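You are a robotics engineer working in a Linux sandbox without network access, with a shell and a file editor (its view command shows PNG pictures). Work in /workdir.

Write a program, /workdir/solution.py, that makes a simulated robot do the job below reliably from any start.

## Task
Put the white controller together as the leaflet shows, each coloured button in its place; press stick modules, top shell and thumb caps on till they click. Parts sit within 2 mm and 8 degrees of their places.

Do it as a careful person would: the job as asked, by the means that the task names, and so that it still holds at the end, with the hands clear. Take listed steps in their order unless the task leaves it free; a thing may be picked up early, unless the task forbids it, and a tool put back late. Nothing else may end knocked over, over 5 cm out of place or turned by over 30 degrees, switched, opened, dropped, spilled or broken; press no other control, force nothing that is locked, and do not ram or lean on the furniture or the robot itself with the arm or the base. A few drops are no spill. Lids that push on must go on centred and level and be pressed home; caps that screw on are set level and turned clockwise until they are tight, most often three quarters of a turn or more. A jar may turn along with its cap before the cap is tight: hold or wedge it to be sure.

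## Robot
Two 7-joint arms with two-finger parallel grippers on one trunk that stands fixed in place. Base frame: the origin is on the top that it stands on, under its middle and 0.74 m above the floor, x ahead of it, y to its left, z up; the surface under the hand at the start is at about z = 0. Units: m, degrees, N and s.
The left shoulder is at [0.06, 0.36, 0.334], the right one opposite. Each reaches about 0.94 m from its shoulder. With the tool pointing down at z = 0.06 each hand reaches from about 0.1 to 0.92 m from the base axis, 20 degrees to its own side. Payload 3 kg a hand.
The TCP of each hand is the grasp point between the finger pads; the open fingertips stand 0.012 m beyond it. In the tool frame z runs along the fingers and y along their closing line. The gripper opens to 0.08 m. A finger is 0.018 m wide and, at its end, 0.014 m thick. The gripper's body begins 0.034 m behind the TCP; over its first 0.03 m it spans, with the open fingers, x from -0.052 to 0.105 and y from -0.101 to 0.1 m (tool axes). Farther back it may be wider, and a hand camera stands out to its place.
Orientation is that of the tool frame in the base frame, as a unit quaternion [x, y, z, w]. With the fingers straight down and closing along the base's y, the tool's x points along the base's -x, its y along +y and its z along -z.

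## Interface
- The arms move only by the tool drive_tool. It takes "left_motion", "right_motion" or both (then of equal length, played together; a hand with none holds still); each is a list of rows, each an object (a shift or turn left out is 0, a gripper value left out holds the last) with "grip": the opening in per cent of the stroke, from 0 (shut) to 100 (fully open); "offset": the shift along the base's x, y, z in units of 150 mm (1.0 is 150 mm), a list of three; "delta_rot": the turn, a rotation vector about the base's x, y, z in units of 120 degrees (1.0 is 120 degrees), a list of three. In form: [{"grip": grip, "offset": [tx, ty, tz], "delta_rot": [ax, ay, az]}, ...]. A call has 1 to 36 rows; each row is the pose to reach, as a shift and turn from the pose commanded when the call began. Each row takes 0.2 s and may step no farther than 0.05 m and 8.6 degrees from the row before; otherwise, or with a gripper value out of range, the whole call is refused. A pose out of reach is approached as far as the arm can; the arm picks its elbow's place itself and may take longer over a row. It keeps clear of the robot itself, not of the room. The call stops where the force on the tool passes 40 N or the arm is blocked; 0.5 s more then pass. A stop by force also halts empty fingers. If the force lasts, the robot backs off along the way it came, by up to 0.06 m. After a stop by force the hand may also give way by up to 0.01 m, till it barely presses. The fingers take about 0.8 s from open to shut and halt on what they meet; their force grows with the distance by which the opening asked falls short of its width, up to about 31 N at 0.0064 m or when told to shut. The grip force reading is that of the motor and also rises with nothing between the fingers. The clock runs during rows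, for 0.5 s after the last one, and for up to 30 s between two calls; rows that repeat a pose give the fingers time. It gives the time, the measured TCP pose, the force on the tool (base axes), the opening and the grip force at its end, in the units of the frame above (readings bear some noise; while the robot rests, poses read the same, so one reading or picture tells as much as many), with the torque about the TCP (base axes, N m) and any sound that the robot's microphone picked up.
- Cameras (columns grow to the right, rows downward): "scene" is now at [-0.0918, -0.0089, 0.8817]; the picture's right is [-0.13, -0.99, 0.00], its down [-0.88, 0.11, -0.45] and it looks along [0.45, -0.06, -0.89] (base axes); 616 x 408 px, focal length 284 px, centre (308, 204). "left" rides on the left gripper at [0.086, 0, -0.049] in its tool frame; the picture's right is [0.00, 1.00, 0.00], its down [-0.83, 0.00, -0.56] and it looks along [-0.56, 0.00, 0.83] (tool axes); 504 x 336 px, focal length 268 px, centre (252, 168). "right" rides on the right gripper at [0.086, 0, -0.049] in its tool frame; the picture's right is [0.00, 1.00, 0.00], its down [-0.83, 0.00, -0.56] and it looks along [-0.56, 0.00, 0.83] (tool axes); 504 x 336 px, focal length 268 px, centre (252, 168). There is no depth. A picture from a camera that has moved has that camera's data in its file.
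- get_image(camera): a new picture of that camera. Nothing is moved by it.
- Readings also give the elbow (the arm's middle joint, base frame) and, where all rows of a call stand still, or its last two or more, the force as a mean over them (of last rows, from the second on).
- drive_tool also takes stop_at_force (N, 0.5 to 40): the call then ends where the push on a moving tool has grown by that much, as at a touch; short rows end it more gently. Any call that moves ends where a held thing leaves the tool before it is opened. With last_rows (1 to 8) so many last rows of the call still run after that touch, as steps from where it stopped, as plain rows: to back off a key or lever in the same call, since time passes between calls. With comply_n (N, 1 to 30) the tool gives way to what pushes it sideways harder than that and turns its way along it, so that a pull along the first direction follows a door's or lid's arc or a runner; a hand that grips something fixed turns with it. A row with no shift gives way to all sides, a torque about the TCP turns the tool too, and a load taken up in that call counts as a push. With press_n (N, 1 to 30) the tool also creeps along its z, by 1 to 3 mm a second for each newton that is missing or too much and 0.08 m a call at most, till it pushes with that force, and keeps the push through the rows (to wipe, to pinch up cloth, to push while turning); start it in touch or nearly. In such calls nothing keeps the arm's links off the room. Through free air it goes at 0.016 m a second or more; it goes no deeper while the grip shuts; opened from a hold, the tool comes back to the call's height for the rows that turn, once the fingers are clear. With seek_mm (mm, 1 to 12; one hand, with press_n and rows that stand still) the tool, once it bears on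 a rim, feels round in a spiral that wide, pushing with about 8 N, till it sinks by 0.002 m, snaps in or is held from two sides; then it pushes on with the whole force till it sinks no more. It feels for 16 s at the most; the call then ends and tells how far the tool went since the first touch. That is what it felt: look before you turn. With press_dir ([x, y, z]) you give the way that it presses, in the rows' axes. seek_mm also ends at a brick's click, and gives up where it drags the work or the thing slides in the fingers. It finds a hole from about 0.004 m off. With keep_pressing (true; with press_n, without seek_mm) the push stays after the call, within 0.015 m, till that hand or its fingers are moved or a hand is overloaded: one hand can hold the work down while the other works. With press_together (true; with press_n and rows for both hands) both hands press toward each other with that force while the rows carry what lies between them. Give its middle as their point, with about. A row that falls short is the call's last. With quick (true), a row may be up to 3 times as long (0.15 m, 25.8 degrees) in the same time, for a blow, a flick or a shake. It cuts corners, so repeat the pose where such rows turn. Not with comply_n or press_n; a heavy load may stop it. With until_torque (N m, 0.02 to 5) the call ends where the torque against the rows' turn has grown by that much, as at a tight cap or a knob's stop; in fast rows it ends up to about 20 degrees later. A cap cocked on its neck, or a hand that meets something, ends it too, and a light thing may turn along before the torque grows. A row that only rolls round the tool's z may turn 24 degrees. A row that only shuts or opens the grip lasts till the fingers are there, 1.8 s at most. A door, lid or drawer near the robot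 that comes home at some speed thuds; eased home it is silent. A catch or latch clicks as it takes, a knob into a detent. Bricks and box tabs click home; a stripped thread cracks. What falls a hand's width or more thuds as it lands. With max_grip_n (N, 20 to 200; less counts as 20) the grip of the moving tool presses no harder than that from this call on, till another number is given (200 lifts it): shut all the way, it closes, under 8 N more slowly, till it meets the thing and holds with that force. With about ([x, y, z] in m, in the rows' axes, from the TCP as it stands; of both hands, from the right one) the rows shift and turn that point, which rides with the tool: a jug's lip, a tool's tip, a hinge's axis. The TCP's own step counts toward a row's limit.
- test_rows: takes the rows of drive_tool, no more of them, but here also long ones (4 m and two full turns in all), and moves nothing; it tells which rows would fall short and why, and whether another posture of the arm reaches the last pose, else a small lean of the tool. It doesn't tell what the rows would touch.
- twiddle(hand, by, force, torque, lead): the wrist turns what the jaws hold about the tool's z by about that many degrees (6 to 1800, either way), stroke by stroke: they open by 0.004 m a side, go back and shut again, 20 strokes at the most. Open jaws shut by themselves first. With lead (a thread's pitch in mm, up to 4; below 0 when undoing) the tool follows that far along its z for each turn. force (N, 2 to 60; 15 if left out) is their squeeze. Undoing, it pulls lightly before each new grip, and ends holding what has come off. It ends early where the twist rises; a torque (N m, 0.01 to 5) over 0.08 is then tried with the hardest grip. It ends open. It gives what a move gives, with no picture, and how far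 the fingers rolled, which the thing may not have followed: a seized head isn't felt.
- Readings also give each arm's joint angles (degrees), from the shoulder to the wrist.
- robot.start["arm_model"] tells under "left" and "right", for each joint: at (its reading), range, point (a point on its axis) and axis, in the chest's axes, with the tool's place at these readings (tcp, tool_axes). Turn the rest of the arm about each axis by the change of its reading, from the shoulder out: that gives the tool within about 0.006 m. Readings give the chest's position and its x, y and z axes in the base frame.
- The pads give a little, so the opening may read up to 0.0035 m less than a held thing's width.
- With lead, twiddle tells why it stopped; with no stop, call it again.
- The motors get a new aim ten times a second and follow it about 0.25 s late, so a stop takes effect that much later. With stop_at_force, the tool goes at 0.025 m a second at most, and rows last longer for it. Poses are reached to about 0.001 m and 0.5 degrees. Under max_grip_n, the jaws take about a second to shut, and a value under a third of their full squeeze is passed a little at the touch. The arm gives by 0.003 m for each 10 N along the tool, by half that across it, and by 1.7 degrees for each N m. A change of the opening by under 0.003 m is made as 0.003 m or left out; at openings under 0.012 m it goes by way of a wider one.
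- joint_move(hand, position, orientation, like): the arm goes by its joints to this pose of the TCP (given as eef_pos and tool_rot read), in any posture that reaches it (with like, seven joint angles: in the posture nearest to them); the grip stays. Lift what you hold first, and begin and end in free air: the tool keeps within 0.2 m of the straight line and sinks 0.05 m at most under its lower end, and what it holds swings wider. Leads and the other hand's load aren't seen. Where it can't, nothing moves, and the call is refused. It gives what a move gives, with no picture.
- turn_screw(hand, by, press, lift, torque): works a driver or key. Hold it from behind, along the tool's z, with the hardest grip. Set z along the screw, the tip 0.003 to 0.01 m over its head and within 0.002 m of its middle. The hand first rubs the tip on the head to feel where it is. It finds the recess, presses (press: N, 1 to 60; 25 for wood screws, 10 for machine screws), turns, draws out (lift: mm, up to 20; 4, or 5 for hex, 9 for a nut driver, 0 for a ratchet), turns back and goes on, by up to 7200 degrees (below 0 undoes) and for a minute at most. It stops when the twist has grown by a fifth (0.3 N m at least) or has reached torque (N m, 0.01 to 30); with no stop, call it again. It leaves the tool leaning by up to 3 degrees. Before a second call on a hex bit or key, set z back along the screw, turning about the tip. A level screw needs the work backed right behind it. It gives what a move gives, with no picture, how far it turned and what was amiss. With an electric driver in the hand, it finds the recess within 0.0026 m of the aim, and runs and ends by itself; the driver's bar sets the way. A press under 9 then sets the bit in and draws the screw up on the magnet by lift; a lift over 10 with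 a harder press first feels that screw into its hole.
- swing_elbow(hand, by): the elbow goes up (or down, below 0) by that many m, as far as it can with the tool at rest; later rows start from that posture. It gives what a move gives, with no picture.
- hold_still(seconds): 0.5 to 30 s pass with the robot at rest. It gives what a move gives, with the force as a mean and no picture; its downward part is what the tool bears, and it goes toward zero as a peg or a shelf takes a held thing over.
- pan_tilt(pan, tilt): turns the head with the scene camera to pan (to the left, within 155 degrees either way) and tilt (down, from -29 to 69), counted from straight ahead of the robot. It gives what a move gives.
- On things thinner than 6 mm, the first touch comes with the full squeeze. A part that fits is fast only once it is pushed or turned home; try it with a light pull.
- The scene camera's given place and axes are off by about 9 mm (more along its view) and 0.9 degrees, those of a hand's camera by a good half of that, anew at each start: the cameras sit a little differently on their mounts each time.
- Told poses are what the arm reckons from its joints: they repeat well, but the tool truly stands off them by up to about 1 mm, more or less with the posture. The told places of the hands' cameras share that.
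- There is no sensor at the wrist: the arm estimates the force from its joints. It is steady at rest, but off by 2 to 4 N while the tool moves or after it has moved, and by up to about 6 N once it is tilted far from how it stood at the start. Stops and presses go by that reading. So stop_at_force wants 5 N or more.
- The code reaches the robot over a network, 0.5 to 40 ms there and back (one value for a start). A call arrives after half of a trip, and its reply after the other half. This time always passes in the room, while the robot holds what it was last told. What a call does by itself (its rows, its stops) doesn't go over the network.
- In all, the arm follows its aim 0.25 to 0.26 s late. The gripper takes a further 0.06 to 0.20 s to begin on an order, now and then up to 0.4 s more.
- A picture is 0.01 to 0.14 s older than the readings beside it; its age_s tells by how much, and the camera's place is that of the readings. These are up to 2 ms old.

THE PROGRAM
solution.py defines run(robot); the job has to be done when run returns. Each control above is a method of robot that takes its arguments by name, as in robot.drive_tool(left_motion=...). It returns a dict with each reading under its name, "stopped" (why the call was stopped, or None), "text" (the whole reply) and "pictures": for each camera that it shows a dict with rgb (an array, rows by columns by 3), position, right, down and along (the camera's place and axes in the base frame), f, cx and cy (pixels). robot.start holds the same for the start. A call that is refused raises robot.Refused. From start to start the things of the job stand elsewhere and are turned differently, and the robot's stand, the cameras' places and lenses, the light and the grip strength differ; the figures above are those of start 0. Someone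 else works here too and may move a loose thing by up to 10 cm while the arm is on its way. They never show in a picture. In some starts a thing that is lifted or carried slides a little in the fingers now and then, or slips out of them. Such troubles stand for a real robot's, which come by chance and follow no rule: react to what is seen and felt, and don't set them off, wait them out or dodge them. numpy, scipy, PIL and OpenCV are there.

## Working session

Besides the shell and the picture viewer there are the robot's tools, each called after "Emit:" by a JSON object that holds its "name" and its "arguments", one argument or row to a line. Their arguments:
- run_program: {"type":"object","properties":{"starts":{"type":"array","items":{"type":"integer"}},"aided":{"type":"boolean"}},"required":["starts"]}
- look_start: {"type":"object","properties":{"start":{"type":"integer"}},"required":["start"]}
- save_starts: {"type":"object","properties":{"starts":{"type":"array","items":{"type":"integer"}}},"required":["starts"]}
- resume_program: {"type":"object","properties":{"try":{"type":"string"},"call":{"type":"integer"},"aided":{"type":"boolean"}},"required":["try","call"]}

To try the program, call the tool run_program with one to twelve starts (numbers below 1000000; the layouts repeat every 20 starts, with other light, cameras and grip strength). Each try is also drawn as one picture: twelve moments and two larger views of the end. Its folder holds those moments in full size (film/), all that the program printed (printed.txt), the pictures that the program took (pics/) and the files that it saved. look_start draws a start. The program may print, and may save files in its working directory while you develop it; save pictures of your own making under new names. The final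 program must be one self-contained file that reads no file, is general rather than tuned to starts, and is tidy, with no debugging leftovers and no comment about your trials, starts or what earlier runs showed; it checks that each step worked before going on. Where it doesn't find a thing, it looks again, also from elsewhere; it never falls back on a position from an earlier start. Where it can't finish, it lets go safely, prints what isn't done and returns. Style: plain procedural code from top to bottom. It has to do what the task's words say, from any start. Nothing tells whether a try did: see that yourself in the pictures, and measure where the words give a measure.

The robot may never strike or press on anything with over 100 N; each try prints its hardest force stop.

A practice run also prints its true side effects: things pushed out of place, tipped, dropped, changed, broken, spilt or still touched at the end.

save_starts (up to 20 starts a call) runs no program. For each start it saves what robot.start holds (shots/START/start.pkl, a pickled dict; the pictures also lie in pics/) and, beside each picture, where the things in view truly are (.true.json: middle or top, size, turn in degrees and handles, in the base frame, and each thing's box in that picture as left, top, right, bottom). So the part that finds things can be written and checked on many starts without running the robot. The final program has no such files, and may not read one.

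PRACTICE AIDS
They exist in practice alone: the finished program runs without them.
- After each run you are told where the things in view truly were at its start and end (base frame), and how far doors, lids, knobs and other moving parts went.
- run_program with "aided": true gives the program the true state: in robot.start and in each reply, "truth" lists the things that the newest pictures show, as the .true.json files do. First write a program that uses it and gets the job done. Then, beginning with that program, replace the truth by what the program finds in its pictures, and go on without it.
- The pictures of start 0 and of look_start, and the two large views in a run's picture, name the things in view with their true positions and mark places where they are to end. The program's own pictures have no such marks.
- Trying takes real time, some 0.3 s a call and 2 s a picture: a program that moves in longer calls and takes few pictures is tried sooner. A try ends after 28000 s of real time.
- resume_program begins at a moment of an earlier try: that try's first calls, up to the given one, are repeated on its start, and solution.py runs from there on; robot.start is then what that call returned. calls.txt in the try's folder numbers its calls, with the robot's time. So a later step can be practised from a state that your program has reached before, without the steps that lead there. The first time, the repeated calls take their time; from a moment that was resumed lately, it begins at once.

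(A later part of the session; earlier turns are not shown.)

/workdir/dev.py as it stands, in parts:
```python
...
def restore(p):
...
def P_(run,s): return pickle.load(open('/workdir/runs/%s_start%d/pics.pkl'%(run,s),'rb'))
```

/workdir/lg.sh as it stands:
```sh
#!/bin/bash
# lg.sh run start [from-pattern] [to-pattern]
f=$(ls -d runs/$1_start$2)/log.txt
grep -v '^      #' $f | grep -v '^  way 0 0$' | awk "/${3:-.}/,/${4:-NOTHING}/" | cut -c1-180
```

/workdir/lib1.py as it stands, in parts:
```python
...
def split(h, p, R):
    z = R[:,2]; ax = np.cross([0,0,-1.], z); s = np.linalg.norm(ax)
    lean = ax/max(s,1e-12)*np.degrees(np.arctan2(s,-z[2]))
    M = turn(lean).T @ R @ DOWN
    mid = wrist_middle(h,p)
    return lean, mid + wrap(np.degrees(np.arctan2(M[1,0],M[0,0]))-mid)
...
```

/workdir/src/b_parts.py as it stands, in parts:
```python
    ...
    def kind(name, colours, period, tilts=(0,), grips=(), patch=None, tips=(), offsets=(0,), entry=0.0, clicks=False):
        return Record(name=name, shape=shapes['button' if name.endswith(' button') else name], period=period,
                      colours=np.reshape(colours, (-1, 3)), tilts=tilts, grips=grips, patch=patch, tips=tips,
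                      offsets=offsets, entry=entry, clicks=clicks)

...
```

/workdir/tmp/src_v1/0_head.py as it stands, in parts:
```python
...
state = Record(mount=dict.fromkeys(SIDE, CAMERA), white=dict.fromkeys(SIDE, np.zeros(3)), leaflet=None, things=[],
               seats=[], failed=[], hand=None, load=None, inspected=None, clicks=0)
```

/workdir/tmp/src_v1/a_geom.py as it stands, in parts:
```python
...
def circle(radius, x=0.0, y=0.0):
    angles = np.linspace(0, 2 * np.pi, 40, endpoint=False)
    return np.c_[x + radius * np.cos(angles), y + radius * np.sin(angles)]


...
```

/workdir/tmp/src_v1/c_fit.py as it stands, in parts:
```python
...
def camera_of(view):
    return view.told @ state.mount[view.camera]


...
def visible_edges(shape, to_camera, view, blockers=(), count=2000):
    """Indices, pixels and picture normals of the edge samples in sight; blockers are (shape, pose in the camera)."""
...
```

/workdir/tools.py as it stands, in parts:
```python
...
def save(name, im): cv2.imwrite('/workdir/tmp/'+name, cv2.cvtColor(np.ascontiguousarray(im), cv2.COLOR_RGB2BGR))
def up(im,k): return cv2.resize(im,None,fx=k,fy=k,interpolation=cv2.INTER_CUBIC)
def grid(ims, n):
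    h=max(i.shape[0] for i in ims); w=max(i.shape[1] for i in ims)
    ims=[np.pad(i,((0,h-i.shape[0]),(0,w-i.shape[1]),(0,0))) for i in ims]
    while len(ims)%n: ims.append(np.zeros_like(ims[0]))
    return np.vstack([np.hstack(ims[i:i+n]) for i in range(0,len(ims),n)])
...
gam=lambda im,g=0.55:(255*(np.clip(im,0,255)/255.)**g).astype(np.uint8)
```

```bash
cd /workdir; cat > v.py <<'E'
from dev import *
import sys
def show(items,name,n=3,k=2,g=0.7):
    ims=[]
    for p in items:
        v=restore(p); im=up(gam(v.rgb,g),k).copy()
        if OV:
          for t in state.things:
            pose=v.told@t.held if t is state.load else t.pose
            i,px,_=visible_edges(t.kind.shape,inv(camera_of(v))@pose,v)
            for u,w in px[::2]: cv2.circle(im,(int(round((u+.5)*k-.5)),int(round((w+.5)*k-.5))),0,(255,0,0),-1)
        im=np.ascontiguousarray(im[::-1,::-1]); cv2.putText(im,'%s #%d'%(p['name'],p['call']),(5,20),0,0.6,(255,255,0),2); ims.append(im)
    save(name,grid(ims,n))
OV=True
if __name__=='__main__':
    run,k=sys.argv[1],float(sys.argv[2]); items=[]
    for a in sys.argv[3:]:
        if a=='-': OV=False; continue
        s,c=a.split(':'); P=P_(run,int(s)); items+=[min(P,key=lambda p:abs(p['call']-int(x))) for x in c.split(',')]
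    show(items,'v.png',2 if k>1.3 else 3,k)
E
python - <<'E'
from dev import *
for s in (10,0):
    print([(p['name'],p['call']) for p in P_('019',s) if p['name'] not in('survey','cal','leaflet')][-22:])
E
```

```text
[('grasp', 173), ('put', 177), ('pick', 183), ('pick', 185), ('grasp', 190), ('hover', 193), ('hover', 195), ('check', 201), ('check', 203), ('pick', 206), ('pick', 208), ('grasp', 213), ('pick', 236), ('pick', 238), ('grasp', 243), ('pick', 264), ('pick', 266), ('grasp', 272), ('pick', 293), ('pick', 295), ('pick', 334), ('pick', 336)]
[('hover', 111), ('hover', 113), ('check', 124), ('check', 126), ('pick', 128), ('pick', 130), ('grasp', 135), ('hover', 139), ('hover', 141), ('check', 150), ('check', 152), ('pick', 154), ('pick', 156), ('grasp', 165), ('put', 169), ('pick', 176), ('pick', 178), ('grasp', 183), ('pick', 203), ('pick', 205), ('pick', 232), ('pick', 234)]
```

```bash
cd /workdir; grep -m1 -o "{'hardest.*" runs/019_start10/log.txt | cut -c1-300; grep -l hardest runs/019*/log.txt; grep -B3 -m1 hardest runs/019_start10/log.txt | cut -c1-260; grep -B3 -m1 hardest runs/019_start4/log.txt | cut -c1-300; python v.py 019 1.6 - 10:213,243,272 0:183
```

```text
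{'hardest press of base, t': '52 N'}
runs/019_start0/log.txt
runs/019_start10/log.txt
runs/019_start4/log.txt
  seen motor [ 396.88 -115.57   16.4 ] moved [-0.41 -6.02 -0.55] tilt 92.0 yaw -89 score 0.42
  plan left move [ 396.88 -116.82   22.01    0.     51.      0.    -89.67] 30
  way 0 0
      #142 r drive  [ 483.  -266.8  361.3] err [-17.   33.2 -58.7] F [-0.6, 1.2, 1.3] gap 79.9 [ 52 -21 -34 131 -17  74 -26] {'stopped': 'stopped in r', 'the right forearm leant ': '', 'hardest press of base, t': '52 N', 'stopped in row 13 (right': 'the arm wa
STEP module t=344
  plan left move [ 319.34  -75.78   23.67    0.     39.      0.   -169.59] 26
  way 0 0
      #197 r drive  [ 498.6 -298.6  416.8] err [-1.4  1.4 -3.2] F [0.8, -2.4, 2.6] gap 80.0 [ 40 -24 -27 128 -11  74 -27] {'stopped': 'stopped in r', 'the right forearm leant ': '', 'hardest press of base, t': '40 N', 'stopped in row 18 (right': 'the arm was blocked; the commanded pose is now the me
```

View /workdir/tmp/v.png

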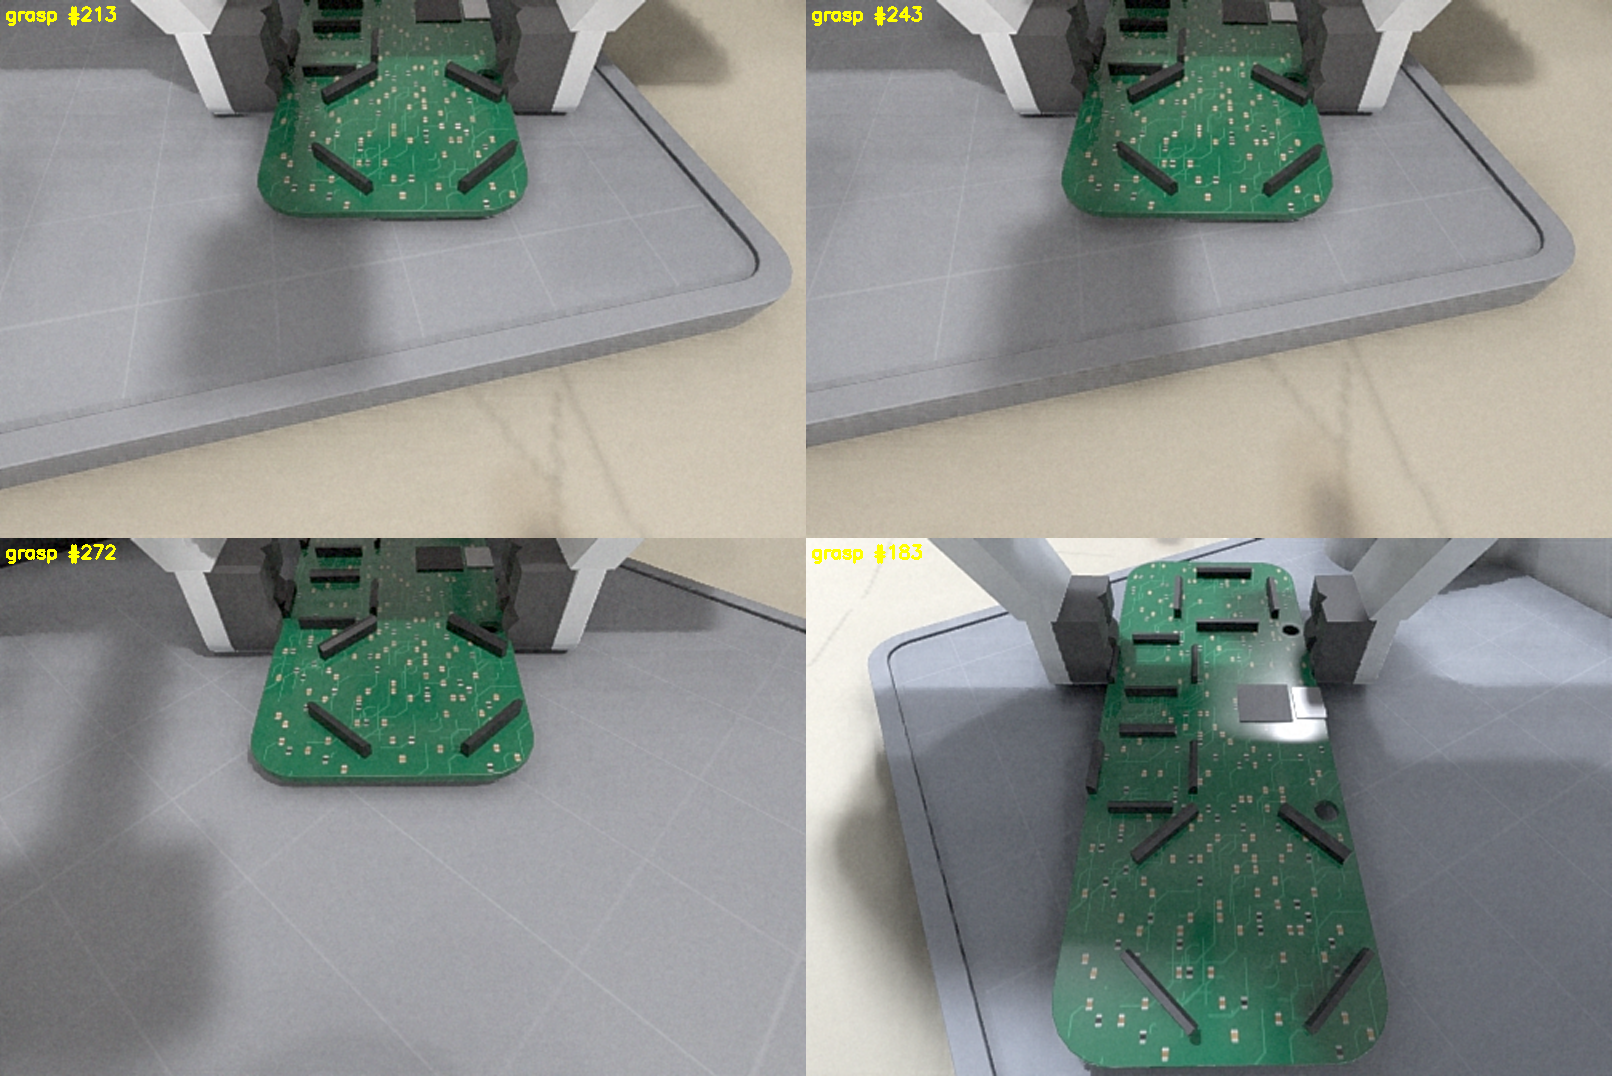

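```bash
cd /workdir; for s in 0 10; do echo == $s; ./lg.sh 019 $s 'STEP batt' 'STEP board' | grep -v 'found\|carrier\|CHECK\|seen' | cut -c1-110; done; echo == 4; ./lg.sh 019 4 'STEP teal' 'STEP yellow' | grep -v found | cut -c1-130; echo == 1;  ./lg.sh 019 1 | grep STEP | tr '\n' ' '; grep -h -o "stopped in row [0-9]* (right ': 'the held" runs/019_start{0,10}/log.txt
```

```text
== 0
STEP battery t=82
  plan right move [452.3  -50.77  20.13   0.     0.     0.   193.64] 40
  plan right move [452.03 -50.36  20.13   0.     0.     0.   193.44] 40
  taken 0.75 [-0.19 -0.14  0.01] gap 29.2
  put down [439.74 -30.42  19.82   0.    -0.08   0.     0.  ] tilt 0.025165447844603447
  held 0.83 [ 0.05  0.02 -0.01] [ 0.06 -0.    0.07]
  plan right direct [437.26 -30.89  22.93   0.     0.     0.    89.3 ] 56
  plan right direct [437.18 -30.57  22.93   0.     0.     0.    89.57] 56
  taken 0.85 [ 0.54 -0.05  0.07] gap 44.8
  held 0.82 [ 0.03 -0.37  0.04] [-0.03  0.08  0.14]
STEP motor t=152
  plan right direct [470.24  45.63  23.13   0.     0.     0.   -23.45] 30
  plan right direct [467.97  47.06  29.93   0.     0.     0.   -27.34] 30
  taken 0.64 [-0.12 -0.19 -0.01] gap 18.9
  held 0.67 [-0.19  0.07  0.02] [ 0.07  0.03 -0.38]
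STEP motor t=197
  plan right direct [399.08 -95.35  29.93   0.     0.     0.   131.41] 30
  plan right direct [398.51 -94.62  29.93   0.     0.     0.   133.55] 30
  taken 0.68 [-0.05 -0.14  0.02] gap 18.9
  held 0.66 [0.   0.02 0.02] [-0.05  0.09 -0.46]
STEP board t=229
== 10
STEP battery t=78
  plan right direct [ 408.74 -150.18   22.91    0.      0.      0.    151.68] 56
  plan right direct [ 409.1  -149.98   22.91    0.      0.      0.    151.56] 56
  taken 0.80 [ 0.21 -0.14  0.06] gap 44.8
  held 0.74 [-0.   -0.04  0.07] [0.03 0.11 0.11]
STEP motor t=123
  plan right move [494.63  14.1   20.7    0.     0.     0.    -0.96] 30
  plan right move [495.61  15.16  20.43   0.     0.     0.    -2.48] 30
  taken 0.72 [-0.39 -0.07  0.05] gap 18.5
  put down [ 397.56 -112.38   28.12    0.     -1.39    0.     90.  ] tilt 89.99999999999999
  held 0.61 [-0.14 -0.02  0.05] [-0.   -0.08 -0.08]
  plan right direct [473.78 -39.61  21.84   0.     0.     0.   -30.81] 30
  plan right direct [470.36 -41.23  29.91   0.     0.     0.   -28.55] 30
  taken 0.56 [-0.83 -0.12 -0.  ] gap 18.8
  held 0.63 [0.11 0.02 0.02] [-0.14 -0.04 -0.19]
  held 0.65 [ 0.02  0.04 -0.  ] [-0.05 -0.03 -0.01]
  held 0.68 [-0.01 -0.02 -0.01] [-0.04 -0.01 -0.06]
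  held 0.58 [0.41 0.02 0.02] [-0.02 -0.01 -0.09]
STEP motor t=223
  plan right move [ 397.28 -108.3    22.69   -0.     51.      0.     90.11] 30
  plan left move [ 396.88 -116.82   22.01    0.     51.      0.    -89.67] 30
  plan left move [ 396.88 -116.82   22.01    0.     51.      0.    -89.67] 30
  GRASP FAILED [158.12  24.24 -13.67] 29.6
  plan right move [ 396.95 -108.46   22.07    0.     51.      0.     89.95] 30
  plan right move [ 396.89 -108.63   22.81    0.     51.      0.     90.02] 30
  taken 0.61 [ 0.05 -0.28 -0.02] gap 19.0
  put down [ 422.   -193.88   22.65    0.    -32.      0.    150.  ] tilt 8.172260444991867
  held 0.58 [-0.03 -0.04 -0.01] [-0.    0.1   0.01]
  plan right direct [ 418.91 -191.69   29.91    0.      0.      0.     90.1 ] 30
  plan right direct [ 418.44 -191.46   29.91    0.      0.      0.     95.52] 30
  taken 0.59 [-0.55 -0.09  0.01] gap 18.7
  held 0.60 [0.09 0.   0.03] [0.01 0.11 0.99]
STEP board t=328
== 4
STEP teal button t=616
  plan left direct [430.46  81.36  26.08   0.     0.     0.   -90.2 ] 19
  seen teal button [430.06  85.16  15.58] moved [-0.41  0.3   0.  ] tilt 0.0 yaw 1 score 0.46
  plan left direct [430.1   81.66  26.08   0.     0.     0.   -89.28] 19
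  taken 0.77 [-1.33 -0.02 -0.  ] gap 8.4
  held 0.70 [ 0.09 -0.03 -0.01] [ 0.01  0.03 -0.  ]
  carrier button pad 0.62 [-0.09 -0.21  0.38] -0.09
  carrier button pad 0.64 [-0.77  0.33  0.68] -0.68
  CHECK teal button 0.52 [0.31 0.54 2.86] [-1.58 -0.8  -0.28] False
  plan left direct [344.48   0.01  46.43   0.     0.     0.   -45.88] 19
  seen teal button [341.58   3.02  37.07] moved [-0.21  0.41  1.14] tilt 1.6 yaw 44 score 0.33
  plan left direct [344.19   0.33  47.58   0.     0.     0.   -46.16] 19
  taken 0.40 [-1.99  0.89 -0.01] gap 8.2
  held 0.18 [ 0.27 -0.3   0.  ] [ 0.02  0.01 -0.  ]
  SLID 0.70 [ 0.55 -1.06  4.01] [ 0.4  -0.02 -0.01]
  put down [440.93  30.91  30.03   0.     0.01   0.     0.  ] tilt 0.3977699882451964
  held 0.84 [0.01 0.01 0.01] [ 0.01 -0.03  0.  ]
  plan left direct [442.18  30.78  26.08   0.     0.     0.     0.  ] 19
  seen teal button [438.4   30.96  15.58] moved [-0.29  0.18  0.  ] tilt 0.0 yaw 90 score 0.59
  plan left direct [441.9   30.99  26.08   0.     0.     0.     0.34] 19
  taken 0.62 [-1.33  0.    0.  ] gap 8.4
  held 0.70 [ 0.   -0.06 -0.01] [ 0.    0.06 -0.01]
  carrier button pad 0.64 [-0.13 -0.01  0.59] 0.01
  held 0.54 [-0.    0.01 -0.01] [ 0.    0.03 -0.  ]
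  carrier button pad 0.48 [ 0.54 -0.49  0.27] 0.28
  carrier button pad 0.62 [-1.35  0.89  0.91] 0.03
  CHECK teal button 0.52 [0.05 0.6  3.27] [-1.91  0.11 -0.02] False
  plan left direct [343.28   0.28  46.85   0.     0.     0.   -45.3 ] 19
  seen teal button [340.33   3.36  37.63] moved [-0.3   0.38  1.28] tilt 2.9 yaw 45 score 0.33
  plan left direct [342.97   0.49  48.14   0.     0.     0.   -45.01] 19
  taken 0.35 [-0.39 -0.05 -0.  ] gap 8.2
  held 0.20 [-0.52 -0.04 -0.02] [ 0.01  0.02 -0.  ]
  SLID 0.71 [-2.6  -0.19  5.56] [ 0.32 -0.16 -0.  ]
  put down [439.37  31.    31.72  -0.     0.16   0.    -0.  ] tilt 0.3153802673072674
  held 0.84 [0.07 0.   0.  ] [ 0.03 -0.01 -0.01]
  plan left direct [442.61  30.96  26.08   0.     0.     0.     0.02] 19
  seen teal button [437.87  31.11  15.58] moved [-1.25  0.15  0.  ] tilt 0.0 yaw 90 score 0.59
  plan left direct [441.37  31.14  26.08   0.     0.     0.     0.49] 19
  taken 0.73 [-0.53  0.11  0.02] gap 8.4
  held 0.76 [ 0.12 -0.16  0.01] [-0.01  0.03  0.  ]
  carrier button pad 0.62 [ 0.39 -0.3   0.4 ] -0.30
  carrier button pad 0.62 [-0.35  0.35  0.82] -0.06
  CHECK teal button 0.49 [-0.18 -0.02  0.69] [-1.16  1.06  0.05] False
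STEP yellow button t=770
== 1
STEP battery t=78 STEP motor t=174 STEP motor t=209 STEP board t=303 STEP module t=334 STEP module t=387 STEP direction pad t=415 STEP button pad t=577 STEP teal button t=623 STEP yellow button t=658 STEP purple button t=691 STEP orange button t=725 STEP top shell t=757 STEP cap t=898 STEP cap t=1122 stopped in row 5 (right ': 'the held
```

```bash
cd /workdir; awk '/STEP button pad/,0' runs/019_start11/log.txt | head -32 | cut -c1-330 | grep -v way; echo; awk '/STEP direction pad/,/seen/' runs/019_start6/log.txt | cut -c1-300 | grep -v way | head -24; cat runs/019_start11/calls.txt | tail -5 | cut -c1-300
```

```text
STEP button pad t=502
  plan left move [ 157.78 -273.19   14.79    0.    -22.      0.    -95.61] 49.4
      #328 l drive  [ 188.8 -260.7   63.7] err [-0.3  0.5 -0.2] F [1.4, 1.1, 0.2] gap 49.3 [ 56  38  19 121 -21   4  -6] 
      #330 l drive  [ 174.3 -266.4   63.4] err [16.5  6.8 27.5] F [1.7, 0.9, -0.9] gap 49.3 [ 58  38  18 120 -21   4  -4] {'left hand out of reach, ': "row 2 (row 2: the arm would meet the robot's body; short by 0.007 m an"}
  plan left move [ 157.59 -275.18   15.24   -0.    -32.      0.   -185.61] 44.4
      #331 l drive  [ 148.9 -241.5   68.1] err [ 2.8 -2.6  3.7] F [1.4, -1.1, -1.4] gap 44.3 [ 20  64  60 108 -31  47 -87] {'left hand out of reach, ': "row 15 (row 15: the arm would meet the robot's body; short by 0.004 m "}
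      #332 l elbow [ 149.3 -241.5   68.3] err [ 3.2 -2.6  3.9] F [0.9, -1.0, -1.8] gap 44.3 [  57   39   20  108   26   45 -123] 
  plan left move [ 159.58 -275.38   15.28   -0.     39.      0.     -5.61] 44.4
      #333 l drive  [ 164.  -253.1   68.5] err [-29.3  21.7   0.8] F [1.5, 0.9, -2.3] gap 44.3 [ 84  34  -3 115  21  25 -63] {'left hand out of reach, ': "row 8 (row 8: the arm would meet the robot's body; short by 0.001 m an"}
  plan left move [ 157.78 -273.19   14.79    0.    -22.      0.    -95.61] 49.4
      #334 l drive  [ 189.3 -261.    63.6] err [ 0.2  0.2 -0.3] F [0.9, 0.6, -0.1] gap 49.3 [ 78  35   4 119  38   6 -53] 
      #336 l drive  [ 176.1 -265.6   63.7] err [18.3  7.6 27.8] F [2.8, 0.7, -1.1] gap 49.3 [ 80  36   3 118  38   5 -51] {'left hand out of reach, ': "row 2 (row 2: the arm would meet the robot's body; short by 0.008 m an"}
  plan right move [ 161.57 -275.58   14.84    0.     51.      0.     -5.61] 44.4
      #337 l drive  [484.3 387.5 402.3] err [-0.3  0.1 -0.9] F [1.3, -0.8, -2.7] gap 80.0 [ 42 -32 -39 133 -20  74 -34] 
      #338 l drive  [500.2 419.7 419.8] err [ 0.2 -0.3 -0.2] F [1.5, 0.0, -1.0] gap 80.0 [ 41 -29 -41 127 -19  76 -36] 
      #339 l elbow [500.2 419.5 419.7] err [ 0.2 -0.5 -0.3] F [2.0, 0.6, -1.3] gap 80.0 [ 18 -23 -22 128  -9  74 -45] {'left hand out of reach, ': 'row 1'}
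      #340 r drive  [ 199.9 -280.6   63.6] err [-1.5 -1.1 -0.4] F [-2.3, 0.5, 1.6] gap 44.0 [ 11   8   3 165  19  57   3] 
      #342 r drive  [ 172.1 -277.1   63.6] err [10.5 -1.5 27.6] F [-0.1, 0.2, 0.5] gap 44.0 [ 12   6   5 170  22  54   3] {'right hand out of reach,': "row 3 (row 3: the arm would meet the robot's body; short by 0.012 m an"}
  plan left move [ 157.59 -275.18   15.24   -0.    -32.      0.   -185.61] 44.4
      #343 r drive  [ 499.6 -300.9  420. ] err [-0.4 -0.9  0. ] F [-0.8, 0.1, 0.0] gap 80.0 [ 13 -21  -5 128  -2  73 -36] 
      #344 l drive  [ 153.9 -224.7   74.9] err [ 7.8 14.2  7.3] F [1.8, 0.7, -1.3] gap 44.0 [  79   36   -5  108   40   55 -137] {'left hand out of reach, ': "row 21 (row 21: the arm would meet the robot's body; short by 0.018 m "}
  plan left move [ 159.58 -275.38   15.28   -0.     39.      0.     -5.61] 44.4
      #345 l drive  [ 174.8 -249.5   71.8] err [-17.6  21.4   3.1] F [0.8, 0.0, -0.1] gap 44.0 [ 84  35  -5 110   4  36 -24] {'left hand out of reach, ': "row 13 (row 13: the arm would meet the robot's body; short by 0.003 m "}

STEP direction pad t=575
  plan left move [ 162.94 -253.46   14.44    0.    -11.      0.    -95.4 ] 34
      #373 l drive  [ 198.  -265.6   74.5] err [ 1.6  6.1 -1.3] F [-0.1, -0.6, 1.5] gap 34.1 [ 56  37  20 114 -21  22  -5] {'left hand out of reach, ': "row 8 (row 8: the arm would meet the robot's body; short by 0.006 m an"}
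  plan left move [ 165.12 -251.66   15.44   -0.    -22.      0.   -185.4 ] 34
      #374 l drive  [ 155.2 -216.8   77.4] err [ 1.7 -1.4  0.6] F [1.2, -1.1, -0.1] gap 34.1 [ 24  51  54 114 -28  44 -92] {'left hand out of reach, ': "row 13 (row 13: the arm would meet the robot's body; short by 0.002 m "}
      #375 l elbow [ 155.1 -216.6   77.2] err [ 1.6 -1.2  0.4] F [1.1, -2.4, 0.3] gap 34.1 [  54   34   23  114   12   41 -118] {'left hand out of reach, ': 'row 1'}
      #377 l drive  [ 155.1 -216.5   77.1] err [-10.   35.2  28.3] F [1.2, -2.6, -0.3] gap 34.1 [  54   34   23  115   12   41 -118] {'left hand out of reach, ': "row 1 (row 1: the arm would meet the robot's body; short by 0.013 m an"}
  plan left move [ 163.13 -251.47   15.68   -0.     26.      0.     -5.4 ] 34
      #378 l drive  [ 185.8 -241.2  129.4] err [ 0.8 -0.5 -0.6] F [0.2, -0.5, 0.6] gap 34.1 [ 73  27   6 113  -4  40   9] 
      #379 l drive  [ 203.3 -255.3   76.8] err [ 0.4 -0.1 -0.2] F [-1.2, -2.2, -1.6] gap 34.1 [52 43 22 99 11 52 58] 
      #381 l drive  [ 167.3 -252.    76.8] err [ 4.2 -0.5 27.8] F [0.0, -0.9, -1.6] gap 34.1 [ 53  41  24 103  12  49  59] {'left hand out of reach, ': "row 3 (row 3: the arm would meet the robot's body; short by 0.004 m an"}
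  plan left move [ 163.31 -249.48   15.68   -0.     26.      0.   -275.4 ] 34
      #382 l drive  [ 167.3 -250.2  130. ] err [  0.1 -15.6   0. ] F [-1.8, -1.6, 0.6] gap 34.1 [ 56  30  25 111 -19  42  77] {'left hand out of reach, ': 'row 10 (row 10: the arm would meet the other arm; short by 0.001 m and'}
      #383 l elbow [ 167.3 -250.2  130. ] err [  0.2 -40.5  53. ] F [-1.6, -1.4, 0.6] gap 34.1 [ 56  30  25 111 -19  42  77] {'left hand out of reach, ': 'row 1'}
  plan left move [ 162.94 -253.46   15.89    0.    -32.      0.    -95.4 ] 34
      #384 l drive  [ 167.3 -250.2  130. ] err [-29.1  21.5  52.8] F [-1.6, -1.7, 0.5] gap 34.1 [ 56  30  25 111 -19  42  77] {'left hand out of reach, ': 'row 1 (row 1: the arm would meet the other arm; short by 0.005 m and 7'}
      #385 l elbow [ 167.3 -250.2  130. ] err [-29.1  21.5  52.8] F [-1.6, -1.6, 0.6] gap 34.1 [ 56  30  25 111 -19  42  77] {'left hand out of reach, ': 'row 1'}
  plan left move [ 165.12 -251.66   23.09    0.     51.      0.     -5.4 ] 34
      #386 l drive  [ 204.7 -255.2   76.6] err [-0.2  0.2 -0.2] F [-1.9, -2.7, -2.8] gap 34.1 [37 58 37 85 13 71 54] 
      #387 l elbow [ 204.9 -256.2   77.7] err [-0.  -0.8  0.9] F [-1.7, -2.0, -2.5] gap 34.1 [58 52  9 83 36 78 42] {'left hand out of reach, ': 'row 1'}
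      #389 l drive  [ 165.9 -251.8   48.8] err [ 0.8 -0.1 -0. ] F [-0.6, -3.6, -3.0] gap 34.1 [60 52 11 88 38 72 41] 
  seen direction pad [ 162.45 -251.      9.  ] moved [-0.68  0.47  0.  ] tilt 0.0 yaw 86 score 0.34
436 802.5 s drive_tool
437 802.6 s get_image
438 803.5 s drive_tool
439 808.6 s drive_tool
440 809.7 s drive_tool
```

```bash
cd /workdir; ./lg.sh 019 1 'STEP direction' 'STEP button' | grep -v 'found\|carrier' | cut -c1-120;  ./lg.sh 019 1 'STEP top' | grep -v 'found' | cut -c1-120 | head -70
```

```text
STEP direction pad t=415
  plan right move [ 349.02 -425.12   14.39    0.    -22.      0.    101.15] 34
  way 0 3.5
  seen direction pad [ 348.41 -423.37    8.51] moved [ 0.03 -1.44 -2.57] tilt 0.0 yaw 12 score 0.42
  plan left direct [ 348.41 -423.37   17.26    0.      0.      0.    -78.22] 34
  plan left direct [ 348.41 -423.37   17.26    0.      0.      0.   -168.22] 34
  GRASP FAILED [ 20.13 -32.44 -76.24] 34.3
  way 0 3.5
  plan right move [ 348.82 -425.48   14.52   -0.    -22.      0.    101.06] 34
  way 2 0
  seen direction pad [ 348.29 -423.45    8.51] moved [ 0.09 -1.16 -2.59] tilt 0.0 yaw 12 score 0.44
  plan left direct [ 348.29 -423.45   17.26    0.      0.      0.     12.11] 34
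  plan left direct [ 348.29 -423.45   17.26    0.      0.      0.   -257.89] 34
  GRASP FAILED [-34.22 -37.12 -65.04] 34.3
  way 0 3.5
  plan right direct [ 347.88 -424.03   17.26    0.      0.      0.    102.08] 34
  way 2 1
  plan right direct [ 350.81 -423.4    17.26    0.      0.      0.     12.08] 34
  way 2 0
  seen direction pad [ 348.3  -423.67    8.51] moved [0.43 0.36 0.  ] tilt 0.0 yaw 12 score 0.63
  plan right direct [ 351.24 -423.05   17.26    0.      0.      0.     12.02] 34
  taken 0.64 [-0.81 -0.21 -0.03] gap 23.1
  way 2 0
  held 0.56 [-0.04  0.04 -0.06] [-0.02 -0.09  0.05]
  CHECK direction pad 0.67 [ 0.35 -0.04 -0.4 ] [-0.13 -0.59 -0.43] False
STEP button pad t=577
STEP top shell t=757
  plan left direct [419.65 110.01  25.31   0.     0.     0.   -89.96] 68
  seen top shell [397.09 110.15  16.46] moved [-0.06  0.15  0.  ] tilt 0.0 yaw -90 score 0.76
  plan left direct [419.59 110.16  25.31   0.     0.     0.   -89.96] 68
  taken 0.76 [-0.09  0.01 -0.03] gap 57.4
  held 0.71 [ 0.05 -0.03 -0.05] [-0.03 -0.   -0.02]
  carrier lower shell 0.39 [ 0.56 -0.45 -0.1 ] -0.19
  held 0.73 [ 0.02 -0.    0.01] [0.02 0.03 0.02]
  carrier lower shell 0.54 [-0.24 -0.03 -0.01] 0.10
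  held 0.74 [ 0. -0. -0.] [-0.    0.01 -0.  ]
  carrier lower shell 0.50 [ 1.42  0.38 -0.02] 0.17
  held 0.73 [ 0.02 -0.01 -0.  ] [-0.01  0.   -0.  ]
  carrier lower shell 0.60 [-0.68 -0.25  0.03] 0.02
  held 0.73 [-0.01  0.    0.  ] [ 0.01 -0.01  0.01]
  carrier lower shell 0.54 [0.33 0.49 0.  ] 0.31
  held 0.73 [-0.01  0.01  0.  ] [ 0.01 -0.01  0.  ]
  carrier lower shell 0.57 [-0.31 -0.67  0.02] -0.41
  held 0.72 [ 0.01  0.   -0.01] [-0.01 -0.01 -0.01]
  carrier lower shell 0.48 [ 0.67  0.4  -0.04] 0.37
  put down [419.16 110.55  26.27   0.     0.03   0.   -90.  ] tilt 0.04161781937192089
  held 0.72 [-0.05  0.01 -0.01] [-0.04 -0.06 -0.02]
  plan left direct [418.8  111.04  25.31   0.     0.     0.   -89.92] 68
  seen top shell [396.48 110.77  16.46] moved [ 0.18 -0.24  0.  ] tilt 0.0 yaw -90 score 0.72
  plan left direct [418.98 110.8   25.31   0.     0.     0.   -89.93] 68
  taken 0.75 [ 0.13  0.09 -0.2 ] gap 57.4
  held 0.68 [ 0.04 -0.03 -0.11] [-0.13 -0.07 -0.04]
  carrier lower shell 0.42 [-1.09 -0.35 -0.11] -0.58
  held 0.72 [0.03 0.   0.  ] [0.02 0.03 0.01]
  carrier lower shell 0.48 [-0.21 -0.1  -0.03] 0.11
  held 0.71 [ 0.01 -0.01 -0.01] [-0.    0.01  0.  ]
  carrier lower shell 0.50 [ 0.05  0.07 -0.03] 0.01
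  held 0.71 [-0.01  0.01  0.  ] [ 0.02 -0.    0.01]
  carrier lower shell 0.49 [-0.15 -0.01 -0.03] -0.03
  held 0.71 [ 0.01 -0.01  0.  ] [0.   0.01 0.01]
  carrier lower shell 0.49 [ 1.   -0.04 -0.04] -0.11
  CHECK top shell 0.76 [-1.19 -0.89  0.27] [ 0.06  0.01 -0.17] True
STEP cap t=898
  plan left direct [ 256.7  -200.72   25.31    0.      0.      0.    -89.75] 29
  seen cap [ 256.99 -199.74   14.51] moved [0.29 0.98 0.  ] tilt 0.0 yaw 1 score 0.64
  plan left direct [ 256.99 -199.74   25.31    0.      0.      0.    -89.21] 29
  taken 0.43 [ 1.24 -1.07 -0.  ] gap 13.2
  held 0.47 [0.16 0.43 0.01] [0.08 0.04 0.01]
  carrier top shell 0.83 [-0.02 -0.01  0.47] -0.02
  held 0.62 [0.1  0.51 0.01] [-0.11  0.06  0.  ]
  carrier top shell 0.84 [ 0.14 -0.1   0.39] -0.03
  held 0.65 [-0.04  0.09  0.01] [-0.16  0.02 -0.  ]
  carrier top shell 0.84 [-0.13  0.28  0.42] 0.02
  held 0.64 [0.04 0.08 0.01] [-0.14  0.05  0.01]
  carrier top shell 0.84 [ 0.05 -0.05  0.54] 0.01
  held 0.67 [ 0.   -0.01  0.01] [-0.15  0.06 -0.01]
  carrier top shell 0.85 [ 0.08 -0.09  0.32] 0.00
  held 0.67 [-0.04  0.05  0.  ] [-0.15  0.01 -0.01]
  carrier top shell 0.84 [-0.02  0.16  0.52] -0.02
  held 0.68 [-0.04  0.02  0.01] [-0.14 -0.01  0.  ]
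  carrier top shell 0.85 [ 0.08 -0.18  0.51] 0.01
  put down [ 359.97 -231.98   25.34    0.     -0.23    0.      0.  ] tilt 0.7582515912558152
  held 0.54 [-0.    0.07  0.01] [-0.09 -0.04  0.  ]
  plan left direct [ 358.32 -231.63   25.31    0.      0.      0.     -0.22] 29
  seen cap [ 359.83 -231.26   14.51] moved [1.51 0.36 0.  ] tilt 0.0 yaw -0 score 0.70
  plan left direct [ 359.83 -231.26   25.31    0.      0.      0.     -0.48] 29
  taken 0.48 [ 0.4  -1.04  0.01] gap 13.5
  held 0.64 [-0.01  0.96  0.02] [0.   0.09 0.  ]
  carrier top shell 0.80 [ 0.12 -0.17  0.47] 0.06
  held 0.81 [0.04 0.14 0.01] [-0.07  0.08 -0.  ]
  carrier top shell 0.84 [-0.38  0.02  0.32] -0.08
  held 0.80 [0.02 0.03 0.  ] [-0.05  0.06  0.01]
  carrier top shell 0.84 [0.37 0.11 0.45] -0.00
  held 0.80 [0.01 0.02 0.  ] [-0.03  0.12  0.02]
  carrier top shell 0.85 [-0.14  0.01  0.4 ] 0.04
  held 0.81 [0.03 0.01 0.01] [-0.03  0.11  0.01]
```

```bash
cd /workdir; awk '/STEP top/,0' runs/019_start1/log.txt | grep ' touch \|STEP\|CHECK\|snap\|force.: [12]' | sed 's/gap.*{/{/' | sed "s/'stopped': 'stopped in r',//" | cut -c7-125 | head -70
```

```text
op shell t=757
#523 l touch [338.2 -72.   44.5] err [-0.2 -0.4  5.7] F [0.4, 0.0, 1.8] { 'stopped in row 11 (left ': 'the force on the
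#527 l touch [338.5 -71.7  44.2] err [ 0.4 -0.1  5.4] F [-0.4, -0.4, 2.6] { 'stopped in row 10 (left ': 'the force on t
#535 l touch [340.1 -72.   44.8] err [ 0.6 -0.7  6. ] F [0.6, 0.8, 1.9] { 'stopped in row 8 (left h': 'the force on the
#543 l touch [338.2 -71.9  44.5] err [-0.7 -0.4  5.7] F [1.3, 0.5, 0.8] { 'stopped in row 10 (left ': 'the force on the
#551 l touch [339.5 -71.1  44.8] err [ 0.3 -0.1  6. ] F [0.3, -0.7, 1.9] { 'stopped in row 10 (left ': 'the force on th
#559 l touch [338.6 -72.9  44.5] err [-0.3 -1.2  5.7] F [0.1, -0.8, 0.8] { 'stopped in row 11 (left ': 'the force on th
#565 l touch [340.  -72.3  45. ] err [ 0.5 -1.   6.2] F [-0.4, 0.0, -1.5] { 'stopped in row 10 (left ': 'the force on t
#592 l touch [339.2 -73.   43.8] err [ 0.7 -0.9  5.9] F [-0.9, 1.1, 1.3] { 'stopped in row 11 (left ': 'the force on th
#600 l touch [338.6 -72.3  43. ] err [ 0.3 -0.1  5.1] F [-0.5, -0.7, 2.3] { 'stopped in row 11 (left ': 'the force on t
#608 l touch [338.7 -72.2  43.5] err [ 0.4 -0.   5.6] F [0.0, -0.9, 3.0] { 'stopped in row 11 (left ': 'the force on th
#615 l touch [336.9 -72.4  43.1] err [-1.3 -0.2  5.2] F [-0.1, 0.0, 2.5] { 'stopped in row 9 (left h': 'the force on th
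#623 l touch [339.2 -70.9  41.8] err [0.  1.3 3.9] F [0.4, 1.0, -0.2] { 'stopped in row 12 (left ': 'the force on the t
#624 l drive {'stop_at_force': 18} [339.  -71.4  39.4] err [-0.2 -0.5  6.6] F [-0.3, 1.0, 2.8] { 'stopped in row 9 (lef
#625 l drive {'stop_at_force': 26} [338.2 -70.9  38.6] err [-0.8  0.5 10.9] F [-0.4, -0.4, 2.7] { 'heard': 'snap', 'sto
K top shell 0.76 [-1.19 -0.89  0.27] [ 0.06  0.01 -0.17] True
ap t=898
#650 l touch [327.2 -58.6  64.2] err [ 0.1 -0.5  8.1] F [1.3, -1.4, 1.4] { 'stopped in row 5 (left h': 'the force on th
#658 l touch [327.2 -59.4  64.5] err [ 0.5 -1.1  8.4] F [1.0, 0.2, 1.5] { 'stopped in row 7 (left h': 'the force on the
#664 l touch [327.1 -58.5  64.3] err [ 0.6 -0.5  8.2] F [1.0, 0.0, 1.8] { 'stopped in row 6 (left h': 'the force on the
#672 l touch [327.  -57.7  64.4] err [0.4 0.4 8.3] F [0.9, -0.5, 0.8] { 'stopped in row 6 (left h': 'the force on the t
#680 l touch [326.7 -58.5  64.2] err [ 0.  -0.4  8. ] F [0.8, 0.2, 1.3] { 'stopped in row 7 (left h': 'the force on the
#685 l touch [327.2 -59.3  64.2] err [ 0.5 -1.4  8. ] F [0.9, 0.0, 0.6] { 'stopped in row 5 (left h': 'the force on the
#693 l touch [326.7 -58.4  64.4] err [-0.1 -0.3  8.2] F [0.7, -0.9, 1.4] { 'stopped in row 6 (left h': 'the force on th
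#722 l touch [327.6 -58.3  63.6] err [ 0.8 -0.9  7. ] F [-1.0, -1.3, 1.2] { 'stopped in row 7 (left h': 'the force on t
#728 l touch [326.8 -57.5  63.7] err [ 0.5 -0.2  7.1] F [-0.2, 0.1, 2.0] { 'stopped in row 6 (left h': 'the force on th
#736 l touch [327.6 -58.2  63.7] err [ 0.9 -1.   7.1] F [0.4, -1.4, 2.0] { 'stopped in row 7 (left h': 'the force on th
#744 l touch [325.9 -57.5  64. ] err [-0.6 -0.3  7.4] F [0.8, -1.2, 1.0] { 'stopped in row 5 (left h': 'the force on th
#752 l touch [325.8 -56.5  62.5] err [-0.7  0.9  5.8] F [0.5, 0.1, 2.2] { 'stopped in row 8 (left h': 'the force on the
#760 l touch [326.6 -56.7  62.7] err [-0.1  0.2  6. ] F [-0.1, -1.1, 1.6] { 'stopped in row 8 (left h': 'the force on t
#767 l touch [326.5 -57.3  63.2] err [-0.1 -0.   6.5] F [-0.8, 0.2, 0.8] { 'stopped in row 7 (left h': 'the force on th
#812 l touch [327.5 -57.2  62.6] err [ 0.3 -0.3  7.2] F [0.7, -1.2, 2.5] { 'stopped in row 8 (left h': 'the force on th
#819 l touch [326.5 -56.7  61.7] err [-0.2  0.2  6.3] F [-1.3, 0.4, 1.3] { 'stopped in row 8 (left h': 'the force on th
#826 l touch [326.5 -57.   62. ] err [-0.  -0.1  6.6] F [0.1, -0.4, 1.3] { 'stopped in row 7 (left h': 'the force on th
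#834 l touch [325.4 -56.4  57.4] err [-1.2  0.6  2. ] F [0.3, -0.5, 1.8] { 'stopped in row 14 (left ': 'the force on th
#835 l drive {'stop_at_force': 18} [325.  -56.7  56.4] err [-0.4 -0.3  8. ] F [-2.7, 0.6, 0.2] { 'heard': 'snap', 'stop
K cap 0.71 [-0.82 -1.45  1.03] [-0.08  0.6  -0.15] True
ap t=1122
#862 l touch [326.7 -88.8  63.5] err [ 0.7 -0.8  7.8] F [-0.2, -1.2, 2.4] { 'stopped in row 7 (left h': 'the force on t
#870 l touch [326.8 -87.8  62.9] err [0.1 0.2 7.2] F [0.3, 0.6, 0.3] { 'stopped in row 7 (left h': 'the force on the to
#878 l touch [328.  -88.8  63.5] err [ 1.3 -1.   7.7] F [-0.4, -0.1, 1.3] { 'stopped in row 7 (left h': 'the force on t
#886 l touch [326.1 -87.4  62.7] err [-0.6  0.6  6.9] F [0.8, -1.2, 2.1] { 'stopped in row 7 (left h': 'the force on th
#892 l touch [326.1 -87.   62.2] err [-0.7  0.9  6.4] F [-0.4, -0.7, 1.7] { 'stopped in row 8 (left h': 'the force on t
#897 l touch [327.2 -89.   63.6] err [ 0.4 -1.2  7.8] F [1.6, 0.3, 0.1] { 'stopped in row 7 (left h': 'the force on the
#904 l touch [326.8 -87.6  63.1] err [-0.2  0.1  7.2] F [-0.4, -1.2, 1.2] { 'stopped in row 7 (left h': 'the force on t
#952 l touch [326.3 -87.1  62.3] err [-0.1 -0.3  6.7] F [0.9, -0.5, 1.1] { 'stopped in row 7 (left h': 'the force on th
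#960 l touch [326.6 -87.   62.4] err [ 0.1 -0.   6.7] F [-0.6, 0.4, 0.7] { 'stopped in row 8 (left h': 'the force on th
#964 l touch [327.  -87.2  62.4] err [ 0.5 -0.2  6.7] F [-0.9, -0.7, 1.4] { 'stopped in row 7 (left h': 'the force on t
#970 l touch [325.8 -87.1  62. ] err [-0.8  0.   6.3] F [1.4, 0.1, 1.3] { 'stopped in row 8 (left h': 'the force on the
#976 l touch [326.3 -86.3  61.6] err [-0.2  0.5  5.9] F [0.1, -0.8, 0.8] { 'stopped in row 9 (left h': 'the force on th
#984 l touch [326.5 -87.9  62.9] err [ 0.2 -0.8  7.2] F [1.2, -1.1, 0.8] { 'stopped in row 7 (left h': 'the force on th
#992 l touch [326.1 -86.9  62. ] err [-0.4  0.   6.3] F [0.6, 1.2, 1.2] { 'stopped in row 7 (left h': 'the force on the
#1023 l touch [327.6 -88.5  63.7] err [ 0.4 -1.3  7.4] F [1.9, 0.7, 1.0] { 'stopped in row 8 (left h': 'the force on th
#1029 l touch [326.5 -87.2  62.8] err [-0.3  0.   6.5] F [0.4, 0.9, 1.1] { 'stopped in row 9 (left h': 'the force on th
#1034 l touch [326.7 -86.9  62.6] err [0.2 0.2 6.3] F [-0.6, 1.2, 0.7] { 'stopped in row 7 (left h': 'the force on the 
#1042 l touch [325.8 -87.2  62.5] err [-0.9  0.1  6.2] F [1.5, 0.4, 1.4] { 'stopped in row 9 (left h': 'the force on th
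#1050 l touch [326.2 -86.8  61.6] err [-0.4  0.6  5.2] F [0.8, -0.4, -1.3] { 'stopped in row 9 (left h': 'the force on 
#1054 l touch [326.5 -87.9  63.2] err [-0.1 -0.6  6.8] F [-1.2, 0.4, 1.2] { 'stopped in row 8 (left h': 'the force on t
#1058 l touch [326.1 -87.6  62.7] err [-0.3 -0.3  6.3] F [0.0, 0.5, 1.8] { 'stopped in row 8 (left h': 'the force on th
#1086 l touch [325.9 -88.4  62.1] err [0.4 0.1 6.3] F [-0.3, 0.2, 1.3] { 'stopped in row 8 (left h': 'the force on the 
#1114 l touch [326.6 -87.7  62.8] err [-0.2 -0.5  6.7] F [-0.2, -0.2, 1.0] { 'stopped in row 8 (left h': 'the force on 
#1122 l touch [326.2 -87.3  62.6] err [-0.6  0.2  6.5] F [0.2, 0.8, 1.3] { 'stopped in row 9 (left h': 'the force on th
#1127 l touch [326.7 -87.5  62.5] err [0.2 0.  6.4] F [-0.1, -0.6, 1.9] { 'stopped in row 7 (left h': 'the force on the
#1131 l touch [326.1 -87.6  62. ] err [-0.7 -0.3  5.8] F [-0.4, 0.4, 1.0] { 'stopped in row 8 (left h': 'the force on t
#1135 l touch [326.7 -86.7  62.5] err [-0.2  0.7  6.3] F [-0.3, 0.0, 1.0] { 'stopped in row 8 (left h': 'the force on t
#1143 l touch [327.1 -88.7  63.3] err [ 0.3 -1.4  7.1] F [0.0, -0.3, 1.2] { 'stopped in row 8 (left h': 'the force on t
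#1151 l touch [327.3 -87.5  63.6] err [ 0.3 -0.3  7.4] F [-0.1, -0.5, 1.7] { 'stopped in row 7 (left h': 'the force on 
#1183 l touch [326.8 -88.8  63.4] err [-0.4 -1.1  7.4] F [1.5, -0.3, 2.1] { 'stopped in row 7 (left h': 'the force on t
#1187 l touch [326.7 -87.6  62.5] err [-0.1  0.3  6.5] F [-0.1, 0.1, 1.0] { 'stopped in row 7 (left h': 'the force on t
#1195 l touch [328.2 -88.8  63.3] err [ 1.3 -0.8  7.3] F [-0.4, -1.0, 1.1] { 'stopped in row 8 (left h': 'the force on 
```

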